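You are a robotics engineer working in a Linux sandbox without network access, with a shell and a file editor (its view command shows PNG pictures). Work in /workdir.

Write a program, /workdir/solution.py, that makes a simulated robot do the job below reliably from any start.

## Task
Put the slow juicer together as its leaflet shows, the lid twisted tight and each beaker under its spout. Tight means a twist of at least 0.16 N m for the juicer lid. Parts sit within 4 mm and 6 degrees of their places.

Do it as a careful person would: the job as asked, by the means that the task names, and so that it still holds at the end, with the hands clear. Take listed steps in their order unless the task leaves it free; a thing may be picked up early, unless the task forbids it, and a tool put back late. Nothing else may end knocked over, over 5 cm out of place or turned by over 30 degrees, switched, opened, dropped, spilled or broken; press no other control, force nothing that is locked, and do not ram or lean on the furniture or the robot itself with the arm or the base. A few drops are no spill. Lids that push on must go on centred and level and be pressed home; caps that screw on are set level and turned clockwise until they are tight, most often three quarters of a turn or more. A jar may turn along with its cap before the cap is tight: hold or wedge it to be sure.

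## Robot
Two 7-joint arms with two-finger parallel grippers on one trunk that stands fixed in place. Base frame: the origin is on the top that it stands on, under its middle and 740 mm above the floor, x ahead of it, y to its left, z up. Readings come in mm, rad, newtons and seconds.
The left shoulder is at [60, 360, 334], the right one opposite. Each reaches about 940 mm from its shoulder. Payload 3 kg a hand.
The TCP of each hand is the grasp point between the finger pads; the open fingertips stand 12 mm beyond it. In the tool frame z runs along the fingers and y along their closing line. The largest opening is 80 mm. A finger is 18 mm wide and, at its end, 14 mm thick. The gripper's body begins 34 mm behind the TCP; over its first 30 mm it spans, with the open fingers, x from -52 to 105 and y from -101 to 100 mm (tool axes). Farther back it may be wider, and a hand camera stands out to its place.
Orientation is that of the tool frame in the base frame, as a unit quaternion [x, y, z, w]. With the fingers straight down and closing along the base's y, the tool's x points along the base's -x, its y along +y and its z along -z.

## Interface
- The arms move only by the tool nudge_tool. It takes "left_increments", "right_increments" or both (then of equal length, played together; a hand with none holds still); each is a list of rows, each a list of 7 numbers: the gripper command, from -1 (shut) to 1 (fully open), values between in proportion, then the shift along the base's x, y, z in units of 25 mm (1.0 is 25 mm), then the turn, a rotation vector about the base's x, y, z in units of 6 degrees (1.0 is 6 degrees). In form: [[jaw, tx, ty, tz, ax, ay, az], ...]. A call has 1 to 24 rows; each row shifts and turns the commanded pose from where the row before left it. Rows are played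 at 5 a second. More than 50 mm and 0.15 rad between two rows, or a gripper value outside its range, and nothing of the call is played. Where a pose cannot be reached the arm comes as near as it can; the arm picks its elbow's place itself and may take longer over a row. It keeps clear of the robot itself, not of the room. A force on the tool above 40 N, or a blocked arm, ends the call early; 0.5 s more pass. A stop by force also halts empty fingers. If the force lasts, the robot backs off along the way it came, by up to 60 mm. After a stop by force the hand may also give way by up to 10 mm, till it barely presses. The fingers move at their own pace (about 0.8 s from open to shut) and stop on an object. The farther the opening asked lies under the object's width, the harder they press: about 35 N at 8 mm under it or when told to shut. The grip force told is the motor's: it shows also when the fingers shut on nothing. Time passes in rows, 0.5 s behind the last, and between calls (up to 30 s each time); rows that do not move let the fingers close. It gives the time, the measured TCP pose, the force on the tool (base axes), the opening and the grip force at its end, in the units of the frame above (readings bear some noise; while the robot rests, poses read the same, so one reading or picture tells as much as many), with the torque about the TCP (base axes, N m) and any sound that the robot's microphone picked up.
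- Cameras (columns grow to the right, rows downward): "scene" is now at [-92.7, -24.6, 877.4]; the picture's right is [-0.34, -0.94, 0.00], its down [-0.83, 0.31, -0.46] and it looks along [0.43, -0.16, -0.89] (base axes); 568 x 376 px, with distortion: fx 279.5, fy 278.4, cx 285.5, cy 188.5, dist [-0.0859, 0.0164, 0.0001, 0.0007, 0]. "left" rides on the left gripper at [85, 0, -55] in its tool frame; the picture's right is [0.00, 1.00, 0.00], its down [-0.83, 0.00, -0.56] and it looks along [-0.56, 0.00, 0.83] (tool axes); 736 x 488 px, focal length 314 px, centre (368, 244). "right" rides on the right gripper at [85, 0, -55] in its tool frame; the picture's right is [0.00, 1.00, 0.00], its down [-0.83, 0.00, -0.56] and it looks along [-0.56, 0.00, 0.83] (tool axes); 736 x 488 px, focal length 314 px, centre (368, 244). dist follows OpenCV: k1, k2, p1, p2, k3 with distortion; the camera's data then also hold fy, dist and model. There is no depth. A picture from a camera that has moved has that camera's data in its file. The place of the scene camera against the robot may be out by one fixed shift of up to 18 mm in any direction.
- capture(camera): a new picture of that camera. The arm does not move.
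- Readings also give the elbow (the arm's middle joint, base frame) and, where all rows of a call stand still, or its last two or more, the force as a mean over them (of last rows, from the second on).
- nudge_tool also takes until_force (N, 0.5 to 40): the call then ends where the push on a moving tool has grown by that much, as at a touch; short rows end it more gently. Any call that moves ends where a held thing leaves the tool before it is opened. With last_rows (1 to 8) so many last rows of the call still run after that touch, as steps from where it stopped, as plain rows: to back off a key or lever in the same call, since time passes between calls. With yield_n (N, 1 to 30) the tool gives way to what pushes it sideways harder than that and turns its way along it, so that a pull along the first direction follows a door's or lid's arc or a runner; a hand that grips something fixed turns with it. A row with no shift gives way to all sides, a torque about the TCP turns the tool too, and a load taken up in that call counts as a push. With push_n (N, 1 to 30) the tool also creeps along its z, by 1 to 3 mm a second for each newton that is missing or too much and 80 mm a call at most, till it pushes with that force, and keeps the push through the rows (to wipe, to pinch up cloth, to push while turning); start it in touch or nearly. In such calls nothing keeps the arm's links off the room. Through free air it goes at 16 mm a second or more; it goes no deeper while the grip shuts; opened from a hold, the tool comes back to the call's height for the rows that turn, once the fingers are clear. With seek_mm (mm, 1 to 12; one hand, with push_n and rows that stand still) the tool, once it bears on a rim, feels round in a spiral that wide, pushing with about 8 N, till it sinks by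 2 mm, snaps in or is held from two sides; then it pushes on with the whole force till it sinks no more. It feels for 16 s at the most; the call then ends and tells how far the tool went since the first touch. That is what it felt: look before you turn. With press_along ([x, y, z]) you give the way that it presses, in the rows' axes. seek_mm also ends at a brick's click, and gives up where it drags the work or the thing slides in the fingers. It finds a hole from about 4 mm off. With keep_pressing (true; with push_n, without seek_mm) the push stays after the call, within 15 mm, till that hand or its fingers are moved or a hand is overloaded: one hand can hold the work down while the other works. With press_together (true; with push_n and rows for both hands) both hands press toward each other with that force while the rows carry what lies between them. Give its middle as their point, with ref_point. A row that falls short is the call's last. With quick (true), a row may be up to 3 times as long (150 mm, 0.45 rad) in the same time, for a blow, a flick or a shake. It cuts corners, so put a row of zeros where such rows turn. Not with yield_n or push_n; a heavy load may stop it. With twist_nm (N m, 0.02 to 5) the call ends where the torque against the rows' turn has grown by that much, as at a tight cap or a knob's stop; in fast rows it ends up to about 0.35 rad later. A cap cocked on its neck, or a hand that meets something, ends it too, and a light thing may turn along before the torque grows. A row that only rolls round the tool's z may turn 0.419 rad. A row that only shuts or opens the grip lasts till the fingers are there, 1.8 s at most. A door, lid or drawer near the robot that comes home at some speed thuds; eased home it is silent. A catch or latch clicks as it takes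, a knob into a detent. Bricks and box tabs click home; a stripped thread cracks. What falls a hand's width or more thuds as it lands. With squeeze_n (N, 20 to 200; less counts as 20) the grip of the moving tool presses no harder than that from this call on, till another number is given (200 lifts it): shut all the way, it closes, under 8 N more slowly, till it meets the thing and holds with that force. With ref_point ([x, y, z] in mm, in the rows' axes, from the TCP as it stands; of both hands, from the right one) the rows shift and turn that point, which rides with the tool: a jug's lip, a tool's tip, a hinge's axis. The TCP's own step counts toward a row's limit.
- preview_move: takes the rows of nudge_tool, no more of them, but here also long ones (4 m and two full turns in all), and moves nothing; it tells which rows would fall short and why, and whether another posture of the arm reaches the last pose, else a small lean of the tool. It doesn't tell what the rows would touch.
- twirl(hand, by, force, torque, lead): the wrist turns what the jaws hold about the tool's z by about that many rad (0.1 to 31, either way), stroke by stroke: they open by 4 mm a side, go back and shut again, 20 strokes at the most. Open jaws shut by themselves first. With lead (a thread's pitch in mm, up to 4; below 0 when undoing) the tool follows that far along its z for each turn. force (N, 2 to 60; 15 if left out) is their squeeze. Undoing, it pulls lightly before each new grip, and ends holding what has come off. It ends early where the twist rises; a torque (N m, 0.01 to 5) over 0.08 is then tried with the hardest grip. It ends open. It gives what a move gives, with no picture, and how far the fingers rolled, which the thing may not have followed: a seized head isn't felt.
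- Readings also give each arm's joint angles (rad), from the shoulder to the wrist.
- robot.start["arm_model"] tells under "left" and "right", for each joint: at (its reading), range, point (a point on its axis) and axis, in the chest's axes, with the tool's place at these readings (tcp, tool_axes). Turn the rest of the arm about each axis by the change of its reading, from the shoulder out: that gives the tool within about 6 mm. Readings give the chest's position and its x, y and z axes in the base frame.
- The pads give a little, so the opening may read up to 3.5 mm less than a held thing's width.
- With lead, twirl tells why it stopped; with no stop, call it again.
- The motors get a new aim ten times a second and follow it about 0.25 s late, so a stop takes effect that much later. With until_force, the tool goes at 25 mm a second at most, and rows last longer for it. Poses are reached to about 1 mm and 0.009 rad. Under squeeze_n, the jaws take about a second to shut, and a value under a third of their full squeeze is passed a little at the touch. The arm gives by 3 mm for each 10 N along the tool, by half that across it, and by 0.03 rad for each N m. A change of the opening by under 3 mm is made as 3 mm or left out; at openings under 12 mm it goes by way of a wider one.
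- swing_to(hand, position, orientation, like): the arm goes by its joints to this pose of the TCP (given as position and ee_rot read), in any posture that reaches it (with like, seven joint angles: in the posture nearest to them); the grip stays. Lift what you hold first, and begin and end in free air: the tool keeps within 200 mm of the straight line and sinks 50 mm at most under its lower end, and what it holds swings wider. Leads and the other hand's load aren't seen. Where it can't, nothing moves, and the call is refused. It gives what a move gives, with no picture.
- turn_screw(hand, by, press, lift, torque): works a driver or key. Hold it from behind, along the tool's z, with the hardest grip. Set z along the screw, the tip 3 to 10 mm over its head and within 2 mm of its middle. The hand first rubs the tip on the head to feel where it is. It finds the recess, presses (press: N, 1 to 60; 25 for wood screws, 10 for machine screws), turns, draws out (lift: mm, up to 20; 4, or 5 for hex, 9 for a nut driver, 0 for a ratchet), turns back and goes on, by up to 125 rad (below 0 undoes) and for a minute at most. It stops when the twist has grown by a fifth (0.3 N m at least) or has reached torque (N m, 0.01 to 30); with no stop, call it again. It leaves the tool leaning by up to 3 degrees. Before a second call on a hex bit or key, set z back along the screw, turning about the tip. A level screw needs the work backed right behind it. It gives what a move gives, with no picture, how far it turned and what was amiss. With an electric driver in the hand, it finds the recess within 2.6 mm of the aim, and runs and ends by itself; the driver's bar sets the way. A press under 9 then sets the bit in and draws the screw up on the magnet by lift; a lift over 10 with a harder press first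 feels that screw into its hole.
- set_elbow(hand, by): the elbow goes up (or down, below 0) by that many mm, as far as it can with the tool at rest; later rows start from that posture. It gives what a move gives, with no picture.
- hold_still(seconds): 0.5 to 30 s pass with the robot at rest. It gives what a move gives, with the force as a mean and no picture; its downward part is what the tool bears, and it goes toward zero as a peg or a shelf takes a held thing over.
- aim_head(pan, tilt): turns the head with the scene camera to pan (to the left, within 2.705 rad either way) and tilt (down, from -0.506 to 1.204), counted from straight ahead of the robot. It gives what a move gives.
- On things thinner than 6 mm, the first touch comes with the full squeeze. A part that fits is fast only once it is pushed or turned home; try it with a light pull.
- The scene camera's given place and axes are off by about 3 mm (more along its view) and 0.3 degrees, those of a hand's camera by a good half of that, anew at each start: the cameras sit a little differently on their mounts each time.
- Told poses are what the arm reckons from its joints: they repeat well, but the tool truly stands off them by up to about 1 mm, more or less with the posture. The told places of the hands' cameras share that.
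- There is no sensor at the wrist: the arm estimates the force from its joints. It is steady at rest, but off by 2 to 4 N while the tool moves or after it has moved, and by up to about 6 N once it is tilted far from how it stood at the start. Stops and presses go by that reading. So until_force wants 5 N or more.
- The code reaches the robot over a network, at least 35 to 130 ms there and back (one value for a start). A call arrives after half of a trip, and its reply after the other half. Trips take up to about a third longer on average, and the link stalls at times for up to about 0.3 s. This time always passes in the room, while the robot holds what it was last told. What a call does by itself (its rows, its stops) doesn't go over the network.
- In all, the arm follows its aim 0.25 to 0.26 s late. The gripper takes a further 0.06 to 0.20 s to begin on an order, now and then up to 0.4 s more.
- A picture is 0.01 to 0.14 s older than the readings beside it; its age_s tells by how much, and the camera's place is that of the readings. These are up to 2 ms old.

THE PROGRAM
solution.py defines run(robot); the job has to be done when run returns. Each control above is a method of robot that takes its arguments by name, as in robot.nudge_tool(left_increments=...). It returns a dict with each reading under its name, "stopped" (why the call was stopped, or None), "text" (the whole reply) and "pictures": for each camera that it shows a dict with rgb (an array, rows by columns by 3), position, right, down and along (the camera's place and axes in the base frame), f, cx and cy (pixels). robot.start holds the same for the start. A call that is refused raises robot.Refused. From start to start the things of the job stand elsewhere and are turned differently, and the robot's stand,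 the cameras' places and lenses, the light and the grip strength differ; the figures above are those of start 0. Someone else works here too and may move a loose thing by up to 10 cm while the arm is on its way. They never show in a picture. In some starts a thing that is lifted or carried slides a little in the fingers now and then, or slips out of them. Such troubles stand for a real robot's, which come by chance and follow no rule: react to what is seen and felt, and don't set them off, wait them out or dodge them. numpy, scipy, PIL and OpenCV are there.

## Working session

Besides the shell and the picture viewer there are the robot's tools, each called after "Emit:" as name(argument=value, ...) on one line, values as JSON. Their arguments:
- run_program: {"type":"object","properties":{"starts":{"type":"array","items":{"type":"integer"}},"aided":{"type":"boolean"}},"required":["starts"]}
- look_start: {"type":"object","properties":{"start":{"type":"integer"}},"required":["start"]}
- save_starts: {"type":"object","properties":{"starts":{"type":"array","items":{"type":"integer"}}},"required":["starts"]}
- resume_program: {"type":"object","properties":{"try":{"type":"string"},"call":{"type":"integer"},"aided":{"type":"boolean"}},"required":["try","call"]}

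Start 0 reads:
time: 0.0
left_position: [484.8, -18.0, 375.7]
left_ee_rot: [0.0, 1.0, 0.0, 0.0]
left_force: [0.0, 0.0, 0.0]
left_torque: [0.0, 0.0, 0.0]
left_opening: 80.1
left_grasp_force: 0.0
left_joint angles: [0.489, 0.035, 0.243, 1.913, -0.009, 1.194, 0.733]
left_elbow: [130.9, 300.0, 646.9]
right_position: [694.3, -360.1, 239.9]
right_ee_rot: [0.0, 1.0, 0.0, -0.001]
right_force: [0.0, 0.0, 0.0]
right_torque: [0.0, 0.0, 0.0]
right_opening: 80.1
right_grasp_force: 0.1
right_joint angles: [0.0, 0.349, -0.002, 1.84, 0.002, 0.953, 0.0]
right_elbow: [246.1, -360.2, 603.0]
chest position: [0.0, 0.1, 334.2]
chest axes: [[1.0, 0.0, 0.0], [0.0, 1.0, 0.0], [0.0, 0.0, 1.0]]
head pan, tilt: [-0.351, 1.094]
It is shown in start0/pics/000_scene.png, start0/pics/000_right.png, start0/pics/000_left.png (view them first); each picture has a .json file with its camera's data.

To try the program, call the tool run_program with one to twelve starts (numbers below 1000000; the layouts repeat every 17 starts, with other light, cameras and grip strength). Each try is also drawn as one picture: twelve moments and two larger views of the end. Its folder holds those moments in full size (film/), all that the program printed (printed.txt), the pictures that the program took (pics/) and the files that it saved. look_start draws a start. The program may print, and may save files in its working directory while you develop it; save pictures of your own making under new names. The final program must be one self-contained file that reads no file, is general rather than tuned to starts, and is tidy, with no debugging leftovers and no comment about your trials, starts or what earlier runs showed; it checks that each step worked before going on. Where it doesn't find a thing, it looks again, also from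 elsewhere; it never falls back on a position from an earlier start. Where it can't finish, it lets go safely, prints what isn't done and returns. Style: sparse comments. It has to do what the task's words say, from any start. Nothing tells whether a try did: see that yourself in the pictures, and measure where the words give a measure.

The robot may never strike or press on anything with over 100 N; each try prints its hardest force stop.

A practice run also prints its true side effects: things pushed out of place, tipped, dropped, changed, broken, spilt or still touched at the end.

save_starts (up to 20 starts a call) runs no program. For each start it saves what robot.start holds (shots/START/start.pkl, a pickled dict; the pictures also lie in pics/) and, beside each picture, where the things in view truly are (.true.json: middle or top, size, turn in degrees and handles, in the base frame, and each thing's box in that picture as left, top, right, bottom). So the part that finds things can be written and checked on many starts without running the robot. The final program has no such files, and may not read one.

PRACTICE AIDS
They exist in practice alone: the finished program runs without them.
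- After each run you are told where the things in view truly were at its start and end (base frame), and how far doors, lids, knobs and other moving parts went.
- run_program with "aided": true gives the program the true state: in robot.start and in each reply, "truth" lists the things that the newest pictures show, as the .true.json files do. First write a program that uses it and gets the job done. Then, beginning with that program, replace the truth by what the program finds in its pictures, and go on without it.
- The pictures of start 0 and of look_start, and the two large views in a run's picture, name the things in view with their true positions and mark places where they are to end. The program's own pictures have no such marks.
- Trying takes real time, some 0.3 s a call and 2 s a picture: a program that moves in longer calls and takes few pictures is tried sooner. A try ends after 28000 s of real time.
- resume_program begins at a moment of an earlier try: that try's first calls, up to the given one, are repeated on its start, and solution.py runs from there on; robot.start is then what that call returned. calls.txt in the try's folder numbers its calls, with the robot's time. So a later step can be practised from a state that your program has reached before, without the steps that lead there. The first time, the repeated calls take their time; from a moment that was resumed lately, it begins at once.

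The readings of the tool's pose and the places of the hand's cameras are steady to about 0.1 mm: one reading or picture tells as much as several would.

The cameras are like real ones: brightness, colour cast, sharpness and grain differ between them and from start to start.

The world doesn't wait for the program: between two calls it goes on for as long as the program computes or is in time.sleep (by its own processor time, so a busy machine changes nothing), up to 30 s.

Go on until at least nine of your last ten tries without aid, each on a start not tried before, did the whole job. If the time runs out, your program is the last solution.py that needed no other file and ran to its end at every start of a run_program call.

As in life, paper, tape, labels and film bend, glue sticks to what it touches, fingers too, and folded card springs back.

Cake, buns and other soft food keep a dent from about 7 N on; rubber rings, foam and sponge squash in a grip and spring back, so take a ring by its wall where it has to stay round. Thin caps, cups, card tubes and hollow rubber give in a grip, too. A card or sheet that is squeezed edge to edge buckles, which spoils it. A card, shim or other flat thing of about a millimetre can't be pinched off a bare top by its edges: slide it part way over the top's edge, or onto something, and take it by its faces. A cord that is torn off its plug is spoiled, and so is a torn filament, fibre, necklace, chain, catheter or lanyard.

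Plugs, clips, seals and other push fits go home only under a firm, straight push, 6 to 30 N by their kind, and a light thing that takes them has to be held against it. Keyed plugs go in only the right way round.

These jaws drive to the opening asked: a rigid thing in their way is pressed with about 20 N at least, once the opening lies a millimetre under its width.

```bash
cd /workdir; ls -laR . | head -50; cat start0/pics/*.json; nproc; python3 -c "import cv2, scipy, numpy; print(cv2.__version__, scipy.__version__, numpy.__version__)"; python3 --version; pip list 2>/dev/null
```

```text
.:
total 16
drwxr-xr-x  4 agent agent 4096 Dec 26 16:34 .
drwxr-xr-x 22 root  root  4096 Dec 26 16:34 ..
drwxr-xr-x  2 agent agent 4096 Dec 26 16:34 pics
drwxr-xr-x  3 agent agent 4096 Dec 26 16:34 start0

./pics:
total 8
drwxr-xr-x 2 agent agent 4096 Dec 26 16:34 .
drwxr-xr-x 4 agent agent 4096 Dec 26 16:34 ..

./start0:
total 12
drwxr-xr-x 3 agent agent 4096 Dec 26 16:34 .
drwxr-xr-x 4 agent agent 4096 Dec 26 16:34 ..
drwxr-xr-x 2 agent agent 4096 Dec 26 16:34 pics

./start0/pics:
total 1232
drwxr-xr-x 2 agent agent   4096 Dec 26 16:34 .
drwxr-xr-x 3 agent agent   4096 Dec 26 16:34 ..
-rw-r--r-- 1 agent agent    190 Jan  1  1970 000_left.json
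-rw-r--r-- 1 agent agent 539624 Jan  1  1970 000_left.png
-rw-r--r-- 1 agent agent    191 Jan  1  1970 000_right.json
-rw-r--r-- 1 agent agent 363456 Jan  1  1970 000_right.png
-rw-r--r-- 1 agent agent    272 Jan  1  1970 000_scene.json
-rw-r--r-- 1 agent agent 335686 Jan  1  1970 000_scene.png
{"position": [399.3, -18.1, 431.0], "right": [-0.0005, 1.0, 0.0006], "down": [0.8264, 0.0002, 0.563], "along": [0.563, 0.0008, -0.8264], "f": 314.2, "cx": 368.0, "cy": 244.0, "age_s": 0.044}{"position": [609.6, -360.0, 295.2], "right": [0.0002, 1.0, 0.0018], "down": [0.8271, -0.0012, 0.562], "along": [0.562, 0.0014, -0.8271], "f": 314.2, "cx": 368.0, "cy": 244.0, "age_s": 0.039}{"position": [-92.7, -24.6, 877.4], "right": [-0.3439, -0.939, 0.0], "down": [-0.8344, 0.3056, -0.4587], "along": [0.4307, -0.1578, -0.8886], "f": 279.5, "cx": 285.5, "cy": 188.5, "fy": 278.4, "dist": [-0.0859, 0.0164, 0.0001, 0.0007, 0], "model": "radial", "age_s": 0.02}2
4.12.0 1.16.1 2.3.5
Python 3.13.15
```

View /workdir/start0/pics/000_scene.png

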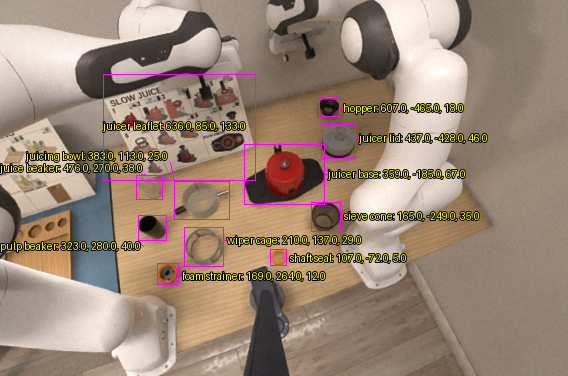

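View /workdir/start0/pics/000_right.png

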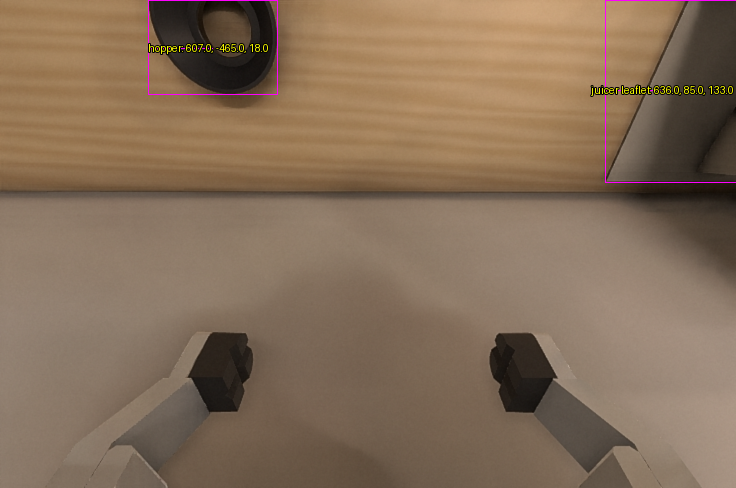

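View /workdir/start0/pics/000_left.png

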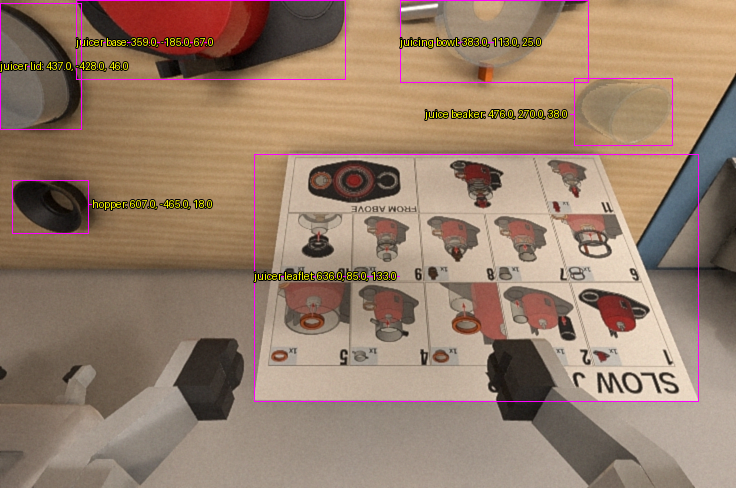

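Emit:
save_starts(starts=[0,1,2,3,4,5,6,7,8,9,10,11,12,13,14,15,16])

```text
shots/0: start.pkl, pics/000_scene.true.json, pics/000_right.true.json, pics/000_left.true.json
shots/1: start.pkl, pics/000_scene.true.json, pics/000_right.true.json, pics/000_left.true.json
shots/2: start.pkl, pics/000_scene.true.json, pics/000_right.true.json, pics/000_left.true.json
shots/3: start.pkl, pics/000_scene.true.json, pics/000_right.true.json, pics/000_left.true.json
shots/4: start.pkl, pics/000_scene.true.json, pics/000_right.true.json, pics/000_left.true.json
shots/5: start.pkl, pics/000_scene.true.json, pics/000_right.true.json, pics/000_left.true.json
shots/6: start.pkl, pics/000_scene.true.json, pics/000_right.true.json, pics/000_left.true.json
shots/7: start.pkl, pics/000_scene.true.json, pics/000_right.true.json, pics/000_left.true.json
shots/8: start.pkl, pics/000_scene.true.json, pics/000_right.true.json, pics/000_left.true.json
shots/9: start.pkl, pics/000_scene.true.json, pics/000_right.true.json, pics/000_left.true.json
shots/10: start.pkl, pics/000_scene.true.json, pics/000_right.true.json, pics/000_left.true.json
shots/11: start.pkl, pics/000_scene.true.json, pics/000_right.true.json, pics/000_left.true.json
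shots/12: start.pkl, pics/000_scene.true.json, pics/000_right.true.json, pics/000_left.true.json
shots/13: start.pkl, pics/000_scene.true.json, pics/000_right.true.json, pics/000_left.true.json
shots/14: start.pkl, pics/000_scene.true.json, pics/000_right.true.json, pics/000_left.true.json
shots/15: start.pkl, pics/000_scene.true.json, pics/000_right.true.json, pics/000_left.true.json
shots/16: start.pkl, pics/000_scene.true.json, pics/000_right.true.json, pics/000_left.true.json
```

Emit:
look_start(start=1)

```text
time: 0.0
left_position: [458.2, 491.1, 295.2]
left_ee_rot: [-0.001, 1.0, 0.0, 0.0]
left_force: [0.0, 0.0, 0.0]
left_torque: [0.0, 0.0, 0.0]
left_opening: 80.1
left_grasp_force: 0.1
left_joint angles: [-0.311, -0.342, -0.007, 2.536, -0.003, 0.949, -0.314]
left_elbow: [32.0, 352.0, 659.1]
right_position: [510.9, -84.4, 334.6]
right_ee_rot: [0.0, 1.0, 0.0, 0.0]
right_force: [0.0, 0.0, 0.0]
right_torque: [0.0, 0.0, 0.0]
right_opening: 80.1
right_grasp_force: 0.0
right_joint angles: [0.463, -0.058, 0.086, 2.131, 0.005, 1.066, 0.545]
right_elbow: [114.0, -325.0, 654.0]
chest position: [-0.1, 0.2, 334.1]
chest axes: [[1.0, 0.0004, 0.0], [-0.0004, 1.0, 0.0], [0.0, 0.0, 1.0]]
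head pan, tilt: [0.148, 1.101]
pictures: runs/002_start1/pics/000_scene.png, runs/002_start1/pics/000_right.png, runs/002_start1/pics/000_left.png
```

```bash
cd /workdir; ls shots/0 shots/0/pics; cat shots/0/pics/000_scene.true.json; echo; python3 -c "
import pickle
s=pickle.load(open('shots/0/start.pkl','rb'))
for k,v in s.items():
    if k=='pictures':
        for c,p in v.items(): print(c,{a:(b if a!='rgb' else b.shape) for a,b in p.items()})
    else: print(k,':',v)
"
```

```text
shots/0:
pics
start.pkl

shots/0/pics:
000_left.json
000_left.png
000_left.true.json
000_right.json
000_right.png
000_right.true.json
000_scene.json
000_scene.png
000_scene.true.json
{"time_s": 0.0, "things": [{"name": "juicer base", "centre": [359.0, -185.0, 67.0], "size": [284.0, 164.0, 134.0], "yaw": -90.0, "tilt": 0, "foot_top_z": [0.0, 134.0], "box": [244, 144, 324, 204]}, {"name": "juice beaker", "centre": [476.0, 270.0, 38.0], "size": [60.0, 60.0, 76.0], "yaw": -67.0, "tilt": 0, "foot_top_z": [0.0, 76.0], "box": [136, 175, 162, 199]}, {"name": "foam strainer", "centre": [169.0, 264.0, 12.0], "size": [60.0, 60.0, 24.0], "yaw": -3.0, "tilt": 0, "foot_top_z": [0.0, 24.0], "box": [157, 263, 178, 284]}, {"name": "pulp beaker", "centre": [323.0, 280.0, 40.0], "size": [60.0, 60.0, 80.0], "yaw": 107.0, "tilt": 0, "foot_top_z": [0.0, 80.0], "box": [138, 215, 166, 240]}, {"name": "shaft seal", "centre": [107.0, -72.0, 5.0], "size": [50.0, 50.0, 9.0], "yaw": 42.0, "tilt": 0, "foot_top_z": [0.0, 9.0], "box": [270, 249, 286, 265]}, {"name": "wiper cage", "centre": [210.0, 137.0, 29.0], "size": [105.0, 105.0, 58.0], "yaw": -166.0, "tilt": 0, "foot_top_z": [0.0, 58.0], "box": [184, 227, 223, 266]}, {"name": "sieve cone", "centre": [165.0, -249.0, 35.0], "size": [91.0, 91.0, 70.0], "yaw": -173.0,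 "tilt": 0, "foot_top_z": [0.0, 70.0], "box": [311, 202, 340, 231]}, {"name": "juicing bowl", "centre": [383.0, 113.0, 25.0], "size": [193.0, 132.0, 50.0], "yaw": -85.0, "tilt": 0, "foot_top_z": [0.0, 50.0], "box": [174, 181, 229, 219]}, {"name": "hopper", "centre": [607.0, -465.0, 18.0], "size": [84.0, 84.0, 36.0], "yaw": 50.0, "tilt": 0, "foot_top_z": [0.0, 36.0], "box": [319, 98, 339, 116]}, {"name": "juicer lid", "centre": [437.0, -428.0, 46.0], "size": [124.0, 124.0, 92.0], "yaw": 122.0, "tilt": 0, "foot_top_z": [0.0, 92.0], "box": [321, 124, 355, 158]}, {"name": "juicer leaflet", "centre": [636.0, 85.0, 133.0], "size": [420.0, 193.0, 265.0], "yaw": -90.0, "tilt": 0, "foot_top_z": [0.0, 265.0], "box": [103, 74, 255, 180]}]}
stopped : None
text : time: 0.0
left_position: [484.8, -18.0, 375.7]
left_ee_rot: [0.0, 1.0, 0.0, 0.0]
left_force: [0.0, 0.0, 0.0]
left_torque: [0.0, 0.0, 0.0]
left_opening: 80.1
left_grasp_force: 0.0
left_joint angles: [0.489, 0.035, 0.243, 1.913, -0.009, 1.194, 0.733]
left_elbow: [130.9, 300.0, 646.9]
right_position: [694.3, -360.1, 239.9]
right_ee_rot: [0.0, 1.0, 0.0, -0.001]
right_force: [0.0, 0.0, 0.0]
right_torque: [0.0, 0.0, 0.0]
right_opening: 80.1
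right_grasp_force: 0.1
right_joint angles: [0.0, 0.349, -0.002, 1.84, 0.002, 0.953, 0.0]
right_elbow: [246.1, -360.2, 603.0]
chest position: [0.0, 0.1, 334.2]
chest axes: [[1.0, 0.0, 0.0], [0.0, 1.0, 0.0], [0.0, 0.0, 1.0]]
head pan, tilt: [-0.351, 1.094]
time : 0.0
left_position : [484.8, -18.0, 375.7]
left_ee_rot : [0.0, 1.0, 0.0, 0.0]
left_force : [0.0, 0.0, 0.0]
left_torque : [0.0, 0.0, 0.0]
left_opening : 80.1
left_grasp_force : 0.0
left_joint angles : [0.489, 0.035, 0.243, 1.913, -0.009, 1.194, 0.733]
left_elbow : [130.9, 300.0, 646.9]
right_position : [694.3, -360.1, 239.9]
right_ee_rot : [0.0, 1.0, 0.0, -0.001]
right_force : [0.0, 0.0, 0.0]
right_torque : [0.0, 0.0, 0.0]
right_opening : 80.1
right_grasp_force : 0.1
right_joint angles : [0.0, 0.349, -0.002, 1.84, 0.002, 0.953, 0.0]
right_elbow : [246.1, -360.2, 603.0]
chest position : [0.0, 0.1, 334.2]
chest axes : [[1.0, 0.0, 0.0], [0.0, 1.0, 0.0], [0.0, 0.0, 1.0]]
head pan, tilt : [-0.351, 1.094]
scene {'position': array([-92.7, -24.6, 877.4]), 'right': array([-0.3439, -0.939 ,  0.    ]), 'down': array([-0.8344,  0.3056, -0.4587]), 'along': array([ 0.4307, -0.1578, -0.8886]), 'f': 279.5, 'cx': 285.5, 'cy': 188.5, 'fy': 278.4, 'dist': array([-0.0859,  0.0164,  0.0001,  0.0007,  0.    ]), 'model': 'radial', 'age_s': 0.02, 'rgb': (376, 568, 3)}
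right {'position': array([ 609.6, -360. ,  295.2]), 'right': array([2.0e-04, 1.0e+00, 1.8e-03]), 'down': array([ 0.8271, -0.0012,  0.562 ]), 'along': array([ 0.562 ,  0.0014, -0.8271]), 'f': 314.2, 'cx': 368.0, 'cy': 244.0, 'age_s': 0.039, 'rgb': (488, 736, 3)}
left {'position': array([399.3, -18.1, 431. ]), 'right': array([-5.e-04,  1.e+00,  6.e-04]), 'down': array([8.264e-01, 2.000e-04, 5.630e-01]), 'along': array([ 5.630e-01,  8.000e-04, -8.264e-01]), 'f': 314.2, 'cx': 368.0, 'cy': 244.0, 'age_s': 0.044, 'rgb': (488, 736, 3)}
arm_model : {'left': {'at': [0.48852, 0.03491, 0.2419, 1.91358, -0.0089, 1.19398, 0.73356], 'range': [[-2.86234, 2.86234], [-1.72788, 1.72788], [-2.86234, 2.86234], [0.10472, 3.03687], [-2.86234, 2.86234], [-0.57596, 3.12414], [-3.64774, 2.07694]], 'point': [[60.0, 360.0, 0.0], [60.0, 360.0, 0.0], [69.7, 354.8, 315.8], [131.1, 299.8, 313.1], [419.4, 41.0, 248.6], [419.4, 41.0, 248.6], [484.8, -18.0, 141.6]], 'axis': [[0.0, 0.0, -1.0], [0.4693, 0.883, 0.0], [-0.0308, 0.0163, -0.9994], [0.6671, 0.745, -0.0083], [-0.6907, 0.6226, 0.3677], [0.6695, 0.7428, 0.0], [-0.0002, 0.0002, 1.0]], 'slides': [False, False, False, False, False, False, False], 'tcp': [484.8, -18.0, 41.6], 'tool_axes': [[-1.0, 0.0001, -0.0002], [0.0001, 1.0, -0.0002], [0.0002, -0.0002, -1.0]]}, 'right': {'at': [0.0007, 0.34959, -0.00087, 1.83975, 0.00105, 0.9533, 0.00017], 'range': [[-2.86234, 2.86234], [-1.72788, 1.72788], [-2.86234, 2.86234], [0.10472, 3.03687], [-2.86234, 2.86234], [-0.57596, 3.12414], [-3.64774, 2.07694]], 'point': [[60.0, -360.0, 0.0], [60.0, -360.0, 0.0], [168.3, -359.9, 296.9], [245.8, -359.9, 268.7], [606.4, -360.0, 113.2], [606.4, -360.0, 113.2], [694.3, -360.0, 6.1]], 'axis': [[0.0, 0.0, 1.0], [-0.0008, 1.0, 0.0], [0.3426, 0.0003, 0.9395], [0.0001, 1.0, -0.0003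], [0.8147, -0.0002, -0.5799], [0.0007, 1.0, 0.0005], [-0.0011, 0.0005, -1.0]], 'slides': [False, False, False, False, False, False, False], 'tcp': [694.2, -360.0, -93.9], 'tool_axes': [[-1.0, 0.0008, 0.0011], [0.0008, 1.0, 0.0005], [-0.0011, 0.0005, -1.0]]}}
```

View /workdir/runs/002_start1/pics/000_scene.png

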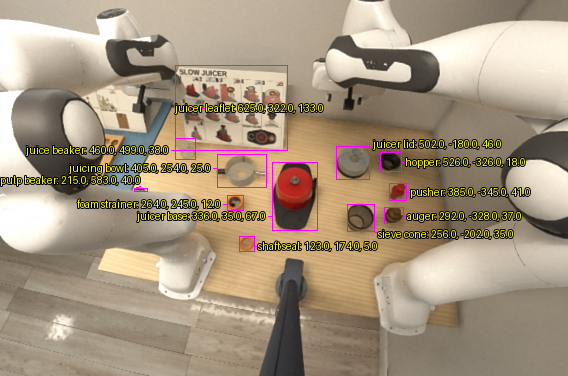

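```bash
cd /workdir; cat > tab.py <<'E'
import json,glob,pickle
for s in range(17):
    T={}
    for c in ['scene','left','right']:
        for t in json.load(open(f'shots/{s}/pics/000_{c}.true.json'))['things']:
            T[t['name']]=t
    st=pickle.load(open(f'shots/{s}/start.pkl','rb'))
    print(s,'L',st['left_position'],'R',st['right_position'],'cam',st['pictures']['scene']['position'],st['pictures']['scene']['rgb'].shape, st['pictures']['left']['rgb'].shape,st['pictures']['left']['f'])
    print('   ','; '.join(f"{n.replace('juicer ','')} {int(t['centre'][0])},{int(t['centre'][1])} y{int(t['yaw'])}" for n,t in sorted(T.items())))
    if s in (0,1,2): print({n:t['size'] for n,t in T.items()})
E
python3 tab.py
python3 -c "
import pickle,numpy as np
from PIL import Image
ims=[pickle.load(open(f'shots/{s}/start.pkl','rb'))['pictures']['scene']['rgb'] for s in range(17)]
for k in range(2):
    sub=ims[k*9:(k+1)*9]
    while len(sub)<9: sub.append(np.zeros_like(ims[0]))
    Image.fromarray(np.vstack([np.hstack(sub[i*3:i*3+3]) for i in range(3)])).save(f'pics/all{k}.png')
"
```

```text
0 L [484.8, -18.0, 375.7] R [694.3, -360.1, 239.9] cam [-92.7 -24.6 877.4] (376, 568, 3) (488, 736, 3) 314.2
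    foam strainer 169,264 y-3; hopper 607,-465 y50; juice beaker 476,270 y-67; base 359,-185 y-90; leaflet 636,85 y-90; lid 437,-428 y122; juicing bowl 383,113 y-85; pulp beaker 323,280 y107; shaft seal 107,-72 y42; sieve cone 165,-249 y-173; wiper cage 210,137 y-166
{'juicer base': [284.0, 164.0, 134.0], 'juice beaker': [60.0, 60.0, 76.0], 'foam strainer': [60.0, 60.0, 24.0], 'pulp beaker': [60.0, 60.0, 80.0], 'shaft seal': [50.0, 50.0, 9.0], 'wiper cage': [105.0, 105.0, 58.0], 'sieve cone': [91.0, 91.0, 70.0], 'juicing bowl': [193.0, 132.0, 50.0], 'hopper': [84.0, 84.0, 36.0], 'juicer lid': [124.0, 124.0, 92.0], 'juicer leaflet': [420.0, 193.0, 265.0]}
1 L [458.2, 491.1, 295.2] R [510.9, -84.4, 334.6] cam [-89.7  10.6 877. ] (376, 568, 3) (488, 736, 3) 314.2
    auger 292,-328 y6; foam strainer 264,245 y75; hopper 526,-326 y-26; juice beaker 460,499 y-50; base 336,35 y-177; leaflet 625,322 y-88; lid 502,-180 y-92; juicing bowl 405,254 y-85; pulp beaker 215,583 y-58; pusher 385,-345 y-126; shaft seal 123,174 y-101; sieve cone 256,-202 y150
{'juicer base': [284.0, 164.0, 134.0], 'juice beaker': [60.0, 60.0, 76.0], 'foam strainer': [60.0, 60.0, 24.0], 'pulp beaker': [60.0, 60.0, 80.0], 'shaft seal': [50.0, 50.0, 9.0], 'pusher': [46.0, 46.0, 82.0], 'sieve cone': [91.0, 91.0, 70.0], 'auger': [55.0, 54.0, 74.0], 'juicing bowl': [193.0, 132.0, 50.0], 'hopper': [84.0, 84.0, 36.0], 'juicer lid': [124.0, 124.0, 92.0], 'juicer leaflet': [420.0, 193.0, 265.0]}
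2 L [593.3, 297.5, 382.4] R [620.1, -193.8, 279.3] cam [-9.100e+01  4.000e-01  8.753e+02] (376, 568, 3) (488, 736, 3) 314.2
    auger 185,-159 y167; foam strainer 373,517 y-100; hopper 458,-464 y-12; juice beaker 415,419 y-35; base 459,-40 y6; leaflet 636,285 y-90; lid 517,-274 y125; juicing bowl 413,199 y-111; pulp beaker 263,415 y73; pusher 336,-419 y116; shaft seal 233,-9 y-20; sieve cone 229,-293 y-88; wiper cage 95,192 y27
{'juicer base': [284.0, 164.0, 134.0], 'juice beaker': [60.0, 60.0, 76.0], 'foam strainer': [60.0, 60.0, 24.0], 'pulp beaker': [60.0, 60.0, 80.0], 'shaft seal': [50.0, 50.0, 9.0], 'wiper cage': [105.0, 105.0, 58.0], 'pusher': [46.0, 46.0, 82.0], 'sieve cone': [91.0, 91.0, 70.0], 'auger': [55.0, 54.0, 74.0], 'juicing bowl': [193.0, 132.0, 50.0], 'hopper': [84.0, 84.0, 36.0], 'juicer lid': [124.0, 124.0, 92.0], 'juicer leaflet': [420.0, 193.0, 265.0]}
3 L [565.5, 292.0, 369.5] R [474.3, -256.9, 294.3] cam [-88.2  -7.9 877.9] (376, 568, 3) (488, 736, 3) 314.2
    auger 195,-393 y-59; foam strainer 221,432 y141; hopper 314,-484 y147; juice beaker 133,184 y-74; base 220,-98 y175; leaflet 629,173 y-91; lid 566,-187 y-130; juicing bowl 437,167 y-87; pulp beaker 352,330 y91; pusher 384,-299 y-43; shaft seal 182,73 y82; sieve cone 491,-486 y59; wiper cage 287,230 y-90
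4 L [533.1, 286.1, 318.9] R [613.5, -258.8, 287.9] cam [-90.   -5.  876.2] (376, 568, 3) (488, 736, 3) 314.2
    auger 301,-399 y-106; foam strainer 310,442 y172; hopper 474,-546 y-109; juice beaker 462,340 y77; base 409,-72 y-97; leaflet 636,185 y-90; lid 430,-332 y106; juicing bowl 393,207 y176; pulp beaker 378,330 y-90; pusher 302,-318 y175; shaft seal 272,352 y-11; sieve cone 216,-100 y64; wiper cage 187,203 y67
5 L [474.9, 501.4, 355.6] R [589.3, 16.0, 354.0] cam [-87.9   8.7 878.2] (376, 568, 3) (488, 736, 3) 314.2
    auger 625,29 y108; foam strainer 443,188 y83; hopper 356,-384 y-98; juice beaker 445,549 y173; base 209,66 y92; leaflet 624,312 y-90; lid 402,54 y-170; juicing bowl 432,367 y-86; pulp beaker 256,574 y10; pusher 518,-246 y-9; shaft seal 527,-16 y169; sieve cone 334,-194 y-108; wiper cage 220,322 y-96
6 L [586.4, 25.4, 356.0] R [428.4, -517.5, 335.7] cam [-93.4 -26.9 877.6] (376, 568, 3) (488, 736, 3) 314.2
    foam strainer 307,211 y-123; hopper 417,-587 y150; juice beaker 437,345 y-5; base 373,-220 y6; leaflet 636,85 y-90; lid 503,-446 y-1; juicing bowl 444,82 y-95; pulp beaker 282,328 y109; shaft seal 96,233 y3; sieve cone 300,-443 y22; wiper cage 238,43 y-75
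7 L [512.7, 150.3, 305.7] R [612.7, -290.2, 302.0] cam [-90.9 -13.5 876.3] (376, 568, 3) (488, 736, 3) 314.2
    auger 365,-459 y-130; foam strainer 212,38 y175; hopper 444,-562 y-99; juice beaker 465,317 y160; base 351,-156 y-92; leaflet 636,85 y-90; lid 539,-276 y102; juicing bowl 416,129 y3; pulp beaker 312,317 y153; pusher 145,-255 y-129; shaft seal 208,-79 y8; wiper cage 135,160 y-1
8 L [463.0, 265.9, 320.3] R [673.6, -154.1, 324.5] cam [-88.6   2.6 877.3] (376, 568, 3) (488, 736, 3) 314.2
    auger 259,-431 y-180; foam strainer 225,379 y19; hopper 501,-437 y-21; juice beaker 378,430 y-124; base 372,-85 y-90; leaflet 636,185 y-90; lid 565,-260 y-151; juicing bowl 421,196 y-87; pulp beaker 477,399 y5; pusher 198,-272 y-98; shaft seal 295,119 y-79; sieve cone 172,-59 y-123; wiper cage 169,231 y-32
9 L [446.7, 337.2, 309.0] R [533.7, -88.7, 296.4] cam [-8.600e+01  6.000e-01  8.794e+02] (376, 568, 3) (488, 736, 3) 314.2
    auger 183,-276 y20; foam strainer 252,244 y-64; hopper 277,-259 y2; juice beaker 453,451 y-166; base 372,15 y-90; leaflet 636,285 y-90; lid 600,-23 y73; juicing bowl 457,280 y-90; pulp beaker 298,500 y53; pusher 334,-416 y32; shaft seal 191,65 y130; sieve cone 175,-60 y-168; wiper cage 285,364 y-80
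10 L [522.9, 161.5, 313.7] R [532.2, -342.2, 311.4] cam [-92.5 -18.1 875.9] (376, 568, 3) (488, 736, 3) 314.2
    auger 271,-559 y160; foam strainer 174,237 y-49; hopper 538,-629 y13; juice beaker 433,309 y66; base 408,-181 y90; leaflet 621,91 y-90; lid 441,-464 y-167; juicing bowl 440,90 y-90; pulp beaker 278,295 y151; pusher 252,-290 y144; shaft seal 224,-75 y-157; sieve cone 248,-195 y-93; wiper cage 231,90 y-116
11 L [644.5, 121.3, 383.4] R [406.7, -343.2, 320.5] cam [-90.7 -16.7 877.1] (376, 568, 3) (488, 736, 3) 314.2
    auger 277,-498 y-153; foam strainer 296,242 y62; hopper 368,-696 y172; juice beaker 318,35 y-176; base 269,-146 y173; leaflet 630,10 y-89; lid 585,-401 y68; juicing bowl 440,90 y-90; pulp beaker 372,353 y58; pusher 384,-555 y-22; shaft seal 99,243 y-14; sieve cone 235,-340 y108; wiper cage 156,62 y57
12 L [634.7, 39.6, 380.4] R [512.1, -400.6, 301.4] cam [-94.  -19.9 875.2] (376, 568, 3) (488, 736, 3) 314.2
    auger 275,-476 y105; foam strainer 112,210 y-1; hopper 551,-589 y156; juice beaker 429,297 y-62; base 381,-190 y-97; leaflet 626,76 y-88; lid 409,-439 y162; juicing bowl 437,113 y-92; pulp beaker 317,355 y-62; pusher 256,-580 y94; shaft seal 217,-44 y10; sieve cone 164,-213 y-53; wiper cage 293,119 y-88
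13 L [610.2, -15.4, 365.5] R [694.4, -360.1, 240.9] cam [-91.2 -13.8 876.2] (376, 568, 3) (488, 736, 3) 314.2
    foam strainer 173,229 y-22; hopper 466,-634 y135; juice beaker 313,26 y-117; base 321,-223 y-2; leaflet 627,99 y-89; lid 518,-436 y59; juicing bowl 440,90 y-90; pulp beaker 244,341 y13; shaft seal 296,181 y177; sieve cone 201,-391 y143; wiper cage 147,-41 y148
14 L [515.3, 431.4, 286.5] R [497.2, -143.7, 367.1] cam [-91.5   6.7 875.1] (376, 568, 3) (488, 736, 3) 314.2
    auger 189,-217 y-130; foam strainer 154,236 y22; hopper 277,-419 y-72; juice beaker 374,451 y155; base 366,23 y-89; leaflet 628,278 y-89; lid 475,-246 y77; juicing bowl 440,290 y-90; pulp beaker 264,487 y-5; pusher 465,-421 y24; shaft seal 224,-84 y47; sieve cone 168,57 y47; wiper cage 304,313 y88
15 L [521.5, 33.9, 374.4] R [477.9, -433.1, 368.5] cam [-92.4 -22.5 877. ] (376, 568, 3) (488, 736, 3) 314.2
    auger 139,-158 y-73; foam strainer 166,102 y-179; hopper 606,-520 y73; juice beaker 451,267 y-1; base 411,-170 y-100; leaflet 636,85 y-90; lid 466,-467 y-180; juicing bowl 401,99 y-92; pulp beaker 349,260 y122; pusher 394,-682 y1; shaft seal 130,-53 y-174; sieve cone 290,-447 y-163; wiper cage 142,203 y87
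16 L [442.1, 272.0, 347.4] R [584.3, -128.1, 372.1] cam [-95.7 -14.8 872.9] (376, 568, 3) (488, 736, 3) 314.2
    auger 320,-308 y156; foam strainer 70,227 y15; juice beaker 255,364 y57; base 423,-76 y-94; leaflet 636,185 y-90; lid 467,-374 y17; juicing bowl 407,217 y-93; pulp beaker 388,442 y-26; pusher 208,-308 y22; shaft seal 185,-112 y10; sieve cone 179,-9 y-169; wiper cage 190,156 y-106
```

View /workdir/pics/all0.png

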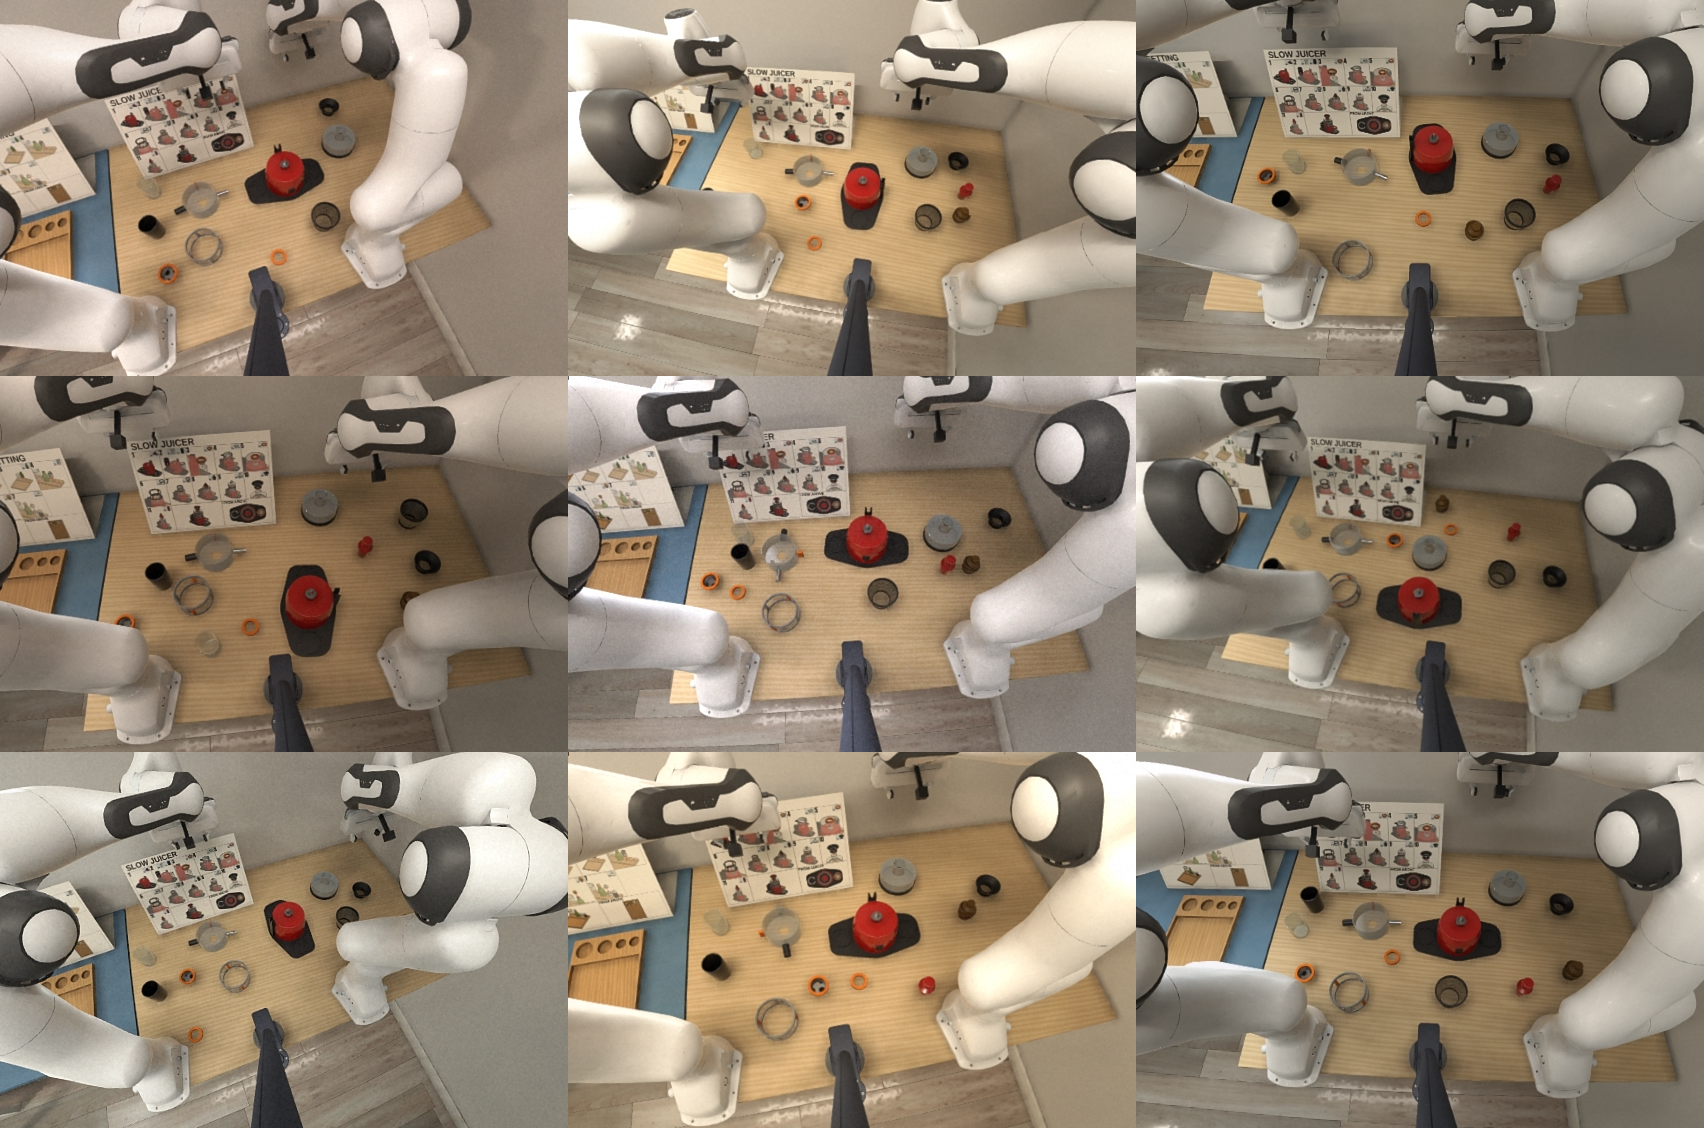

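```bash
mkdir -p /workdir/dev; cd /workdir; cat > dev/xlib.py <<'E'
import numpy as np, pickle, time
from scipy.spatial.transform import Rotation as Rot
def down(yaw):
    return Rot.from_euler('z',yaw,degrees=True)*Rot.from_quat([0,1,0,0])
CAMP=np.array([85.,0,-55]); 
CAMR=np.array([[0,1,0],[-0.827,0,-0.562],[-0.562,0,0.827]]).T
def look_pose(campos,target,yaw):
    along=np.array(target,float)-campos; along/=np.linalg.norm(along)
    r=np.array([-np.sin(np.radians(yaw)),np.cos(np.radians(yaw)),0.]); r-=along*(r@along); r/=np.linalg.norm(r)
    d=np.cross(along,r)
    Rc=np.stack([r,d,along],1)
    R=Rot.from_matrix(Rc@CAMR.T)
    return np.array(campos)-R.apply(CAMP),R
class X:
    def __init__(s,robot):
        s.r=robot; s.last=robot.start; s.jaw={'left':1.,'right':1.}; s.n=0
    def pose(s,h): return np.array(s.last[h+'_position']),Rot.from_quat(s.last[h+'_ee_rot'])
    def call(s,name,**k):
        r=getattr(s.r,name)(**k)
        if 'left_position' in r: s.last=r
        if r.get('stopped'): print('STOP',name,r['stopped'])
        return r
    def move(s,h,p,R=None,step=45,astep=0.14,**k):
        p0,R0=s.pose(h)
        if R is None: R=R0
        d=np.array(p,float)-p0; w=(R*R0.inv()).as_rotvec()
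        n=int(max(1,np.ceil(np.linalg.norm(d)/step),np.ceil(np.linalg.norm(w)/astep)))
        row=[s.jaw[h],*(d/n/25),*(w/n/np.radians(6))]
        while n>0:
            m=min(n,24); n-=m
            r=s.call('nudge_tool',**{h+'_increments':[row]*m},**k)
            if r['stopped']: break
        return r
    def swing(s,h,p,R,**k):
        return s.call('swing_to',hand=h,position=[float(v) for v in p],orientation=[float(v) for v in R.as_quat()],**k)
    def grip(s,h,w,**k):
        s.jaw[h]=float(np.clip(w/40-1,-1,1))
        return s.call('nudge_tool',**{h+'_increments':[[s.jaw[h],0,0,0,0,0,0]]},**k)
    def snap(s,c,name):
        r=s.r.capture(camera=c)
        p=dict(r['pictures'][c]); p['truth']=r.get('truth')
        pickle.dump(p,open(f'{name}.pkl','wb'))
        return p
E
cat dev/xlib.py > solution.py; cat >> solution.py <<'E'
def run(robot):
    x=X(robot)
    h='left'
    n=np.array([-0.81,0,0.59])
    r=x.move(h,[420,85,380],down(0)); print(r['text']); print(r.keys())
    for i,(y,z,d) in enumerate([(85,133,260),(200,190,135),(85,190,135),(-30,190,135),(200,115,135),(85,115,135),(-30,115,135),(-30,50,150),(140,50,150)]):
        t=np.array([540+z*192/265,y,z])
        p,R=look_pose(t+n*d,t,0)
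        r=x.move(h,p,R); print(p,r[h+'_position'],r['time'])
        x.snap(h,f'leaf{i}')
E
```

```text
(no output)
```

Emit:
run_program(starts=[0], aided=true)

```text
start 0: the program ran to its end; ended at 17 s after 19 calls; force stops 0; side effects: none; picture: runs/003_start0/film.png
truly, at the start (base frame, mm): juicer base middle [359.0, -185.0, 67.0], turned -90.0 degrees; juice beaker middle [476.0, 270.0, 38.0], turned -67.0 degrees; foam strainer middle [169.0, 264.0, 12.0], turned -3.0 degrees; pulp beaker middle [323.0, 280.0, 40.0], turned 107.0 degrees; shaft seal middle [107.0, -72.0, 5.0], turned 42.0 degrees; wiper cage middle [210.0, 137.0, 29.0], turned -166.0 degrees; sieve cone middle [165.0, -249.0, 35.0], turned -173.0 degrees; juicing bowl middle [383.0, 113.0, 25.0], turned -85.0 degrees; hopper middle [607.0, -465.0, 18.0], turned 50.0 degrees; juicer lid middle [437.0, -428.0, 46.0], turned 122.0 degrees; juicer leaflet middle [636.0, 85.0, 133.0], turned -90.0 degrees
truly, at the end (base frame, mm): juicer base middle [359.0, -185.0, 67.0], turned -90.0 degrees; juice beaker middle [476.0, 270.0, 38.0], turned -67.0 degrees; foam strainer middle [169.0, 264.0, 12.0], turned -3.0 degrees; pulp beaker middle [323.0, 280.0, 40.0], turned 107.0 degrees; shaft seal middle [107.0, -72.0, 5.0], turned 42.0 degrees; wiper cage middle [210.0, 137.0, 29.0], turned -166.0 degrees; sieve cone middle [165.0, -249.0, 35.0], turned -173.0 degrees; juicing bowl middle [383.0, 113.0, 25.0], turned -85.0 degrees; hopper middle [607.0, -465.0, 18.0], turned 50.0 degrees; juicer lid middle [437.0, -428.0, 46.0], turned 122.0 degrees; juicer leaflet middle [644.0, 87.0, 133.0], turned -91.0 degrees
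time: 1.2
left_position: [419.3, 85.3, 379.9]
left_ee_rot: [0.0, 1.0, -0.002, 0.002]
left_force: [2.0, 1.0, 0.8]
left_torque: [0.04, 0.18, 0.08]
left_opening: 80.1
left_grasp_force: 0.1
left_joint angles: [0.452, -0.33, 0.182, 2.293, 0.065, 1.169, 0.599]
left_elbow: [30.9, 357.8, 659.1]
right_position: [694.3, -359.9, 239.8]
right_ee_rot: [0.0, 1.0, 0.0, -0.001]
right_force: [0.0, -0.5, -0.7]
right_torque: [-0.02, -0.02, -0.02]
right_opening: 80.1
right_grasp_force: 0.1
right_joint angles: [0.002, 0.349, 0.0, 1.84, 0.0, 0.953, 0.0]
right_elbow: [246.1, -360.2, 603.0]
left joints allow a turn about the tool's z of: [4.363, -1.571]
chest position: [0.0, 0.1, 334.2]
chest axes: [[1.0, 0.0001, 0.0], [-0.0001, 1.0, 0.0], [0.0, 0.0, 1.0]]
head pan, tilt: [-0.351, 1.094]
dict_keys(['stopped', 'text', 'time', 'left_position', 'left_ee_rot', 'left_force', 'left_torque', 'left_opening', 'left_grasp_force', 'left_joint angles', 'left_elbow', 'right_position', 'right_ee_rot', 'right_force', 'right_torque', 'right_opening', 'right_grasp_force', 'right_joint angles', 'right_elbow', "left joints allow a turn about the tool's z of", 'chest position', 'chest axes', 'head pan, tilt', 'truth', 'pictures'])
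[524.34037974  85.         263.32717775] [524.8, 84.1, 264.1] 2.7
[666.88849295 200.         246.57717775] [667.1, 201.0, 245.7] 4.5
[666.88849295  85.         246.57717775] [666.7, 84.3, 246.4] 6.0
[666.88849295 -30.         246.57717775] [667.1, -30.2, 247.1] 7.4
[612.54887031 200.         171.57717775] [612.9, 200.5, 171.8] 10.1
[612.54887031  85.         171.57717775] [612.8, 85.3, 171.5] 12.3
[612.54887031 -30.         171.57717775] [611.7, -30.8, 170.7] 13.8
[553.30453069 -30.         115.42717775] [553.3, -28.8, 116.0] 15.0
[553.30453069 140.         115.42717775] [553.0, 140.5, 115.5] 16.6
```

```bash
cd /workdir; ls runs/003_start0 runs/003_start0/pics; cat runs/003_start0/calls.txt | head -30; python3 -c "
import pickle,numpy as np
from PIL import Image
import glob
d='runs/003_start0/'
fs=sorted(glob.glob(d+'**/leaf*.pkl',recursive=True)); print(fs)
ims=[pickle.load(open(f,'rb'))['rgb'][::-1,::-1] for f in fs]
Image.fromarray(ims[0]).resize((1472,976),Image.LANCZOS).save('pics/l0.png')
Image.fromarray(np.vstack([np.hstack(ims[1:3]),np.hstack(ims[3:5])])).save('pics/l1.png')
Image.fromarray(np.vstack([np.hstack(ims[5:7]),np.hstack(ims[7:9])])).save('pics/l2.png')
"
```

```text
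runs/003_start0:
calls.txt
film
film.png
leaf0.pkl
leaf1.pkl
leaf2.pkl
leaf3.pkl
leaf4.pkl
leaf5.pkl
leaf6.pkl
leaf7.pkl
leaf8.pkl
pics
printed.txt
solution.py

runs/003_start0/pics:
000_left.json
000_left.png
000_right.json
000_right.png
000_scene.json
000_scene.png
003_left.json
003_left.png
005_left.json
005_left.png
008_left.json
008_left.png
010_left.json
010_left.png
012_left.json
012_left.png
015_left.json
015_left.png
017_left.json
017_left.png
019_left.json
019_left.png
021_left.json
021_left.png
1 1.2 s nudge_tool
2 2.7 s nudge_tool
3 2.8 s capture
4 4.5 s nudge_tool
5 4.7 s capture
6 6.0 s nudge_tool
7 6.1 s capture
8 7.4 s nudge_tool
9 7.5 s capture
10 10.1 s nudge_tool
11 10.3 s capture
12 12.3 s nudge_tool
13 12.5 s capture
14 13.8 s nudge_tool
15 13.9 s capture
16 15.0 s nudge_tool
17 15.1 s capture
18 16.6 s nudge_tool
19 16.8 s capture
['runs/003_start0/leaf0.pkl', 'runs/003_start0/leaf1.pkl', 'runs/003_start0/leaf2.pkl', 'runs/003_start0/leaf3.pkl', 'runs/003_start0/leaf4.pkl', 'runs/003_start0/leaf5.pkl', 'runs/003_start0/leaf6.pkl', 'runs/003_start0/leaf7.pkl', 'runs/003_start0/leaf8.pkl']
```

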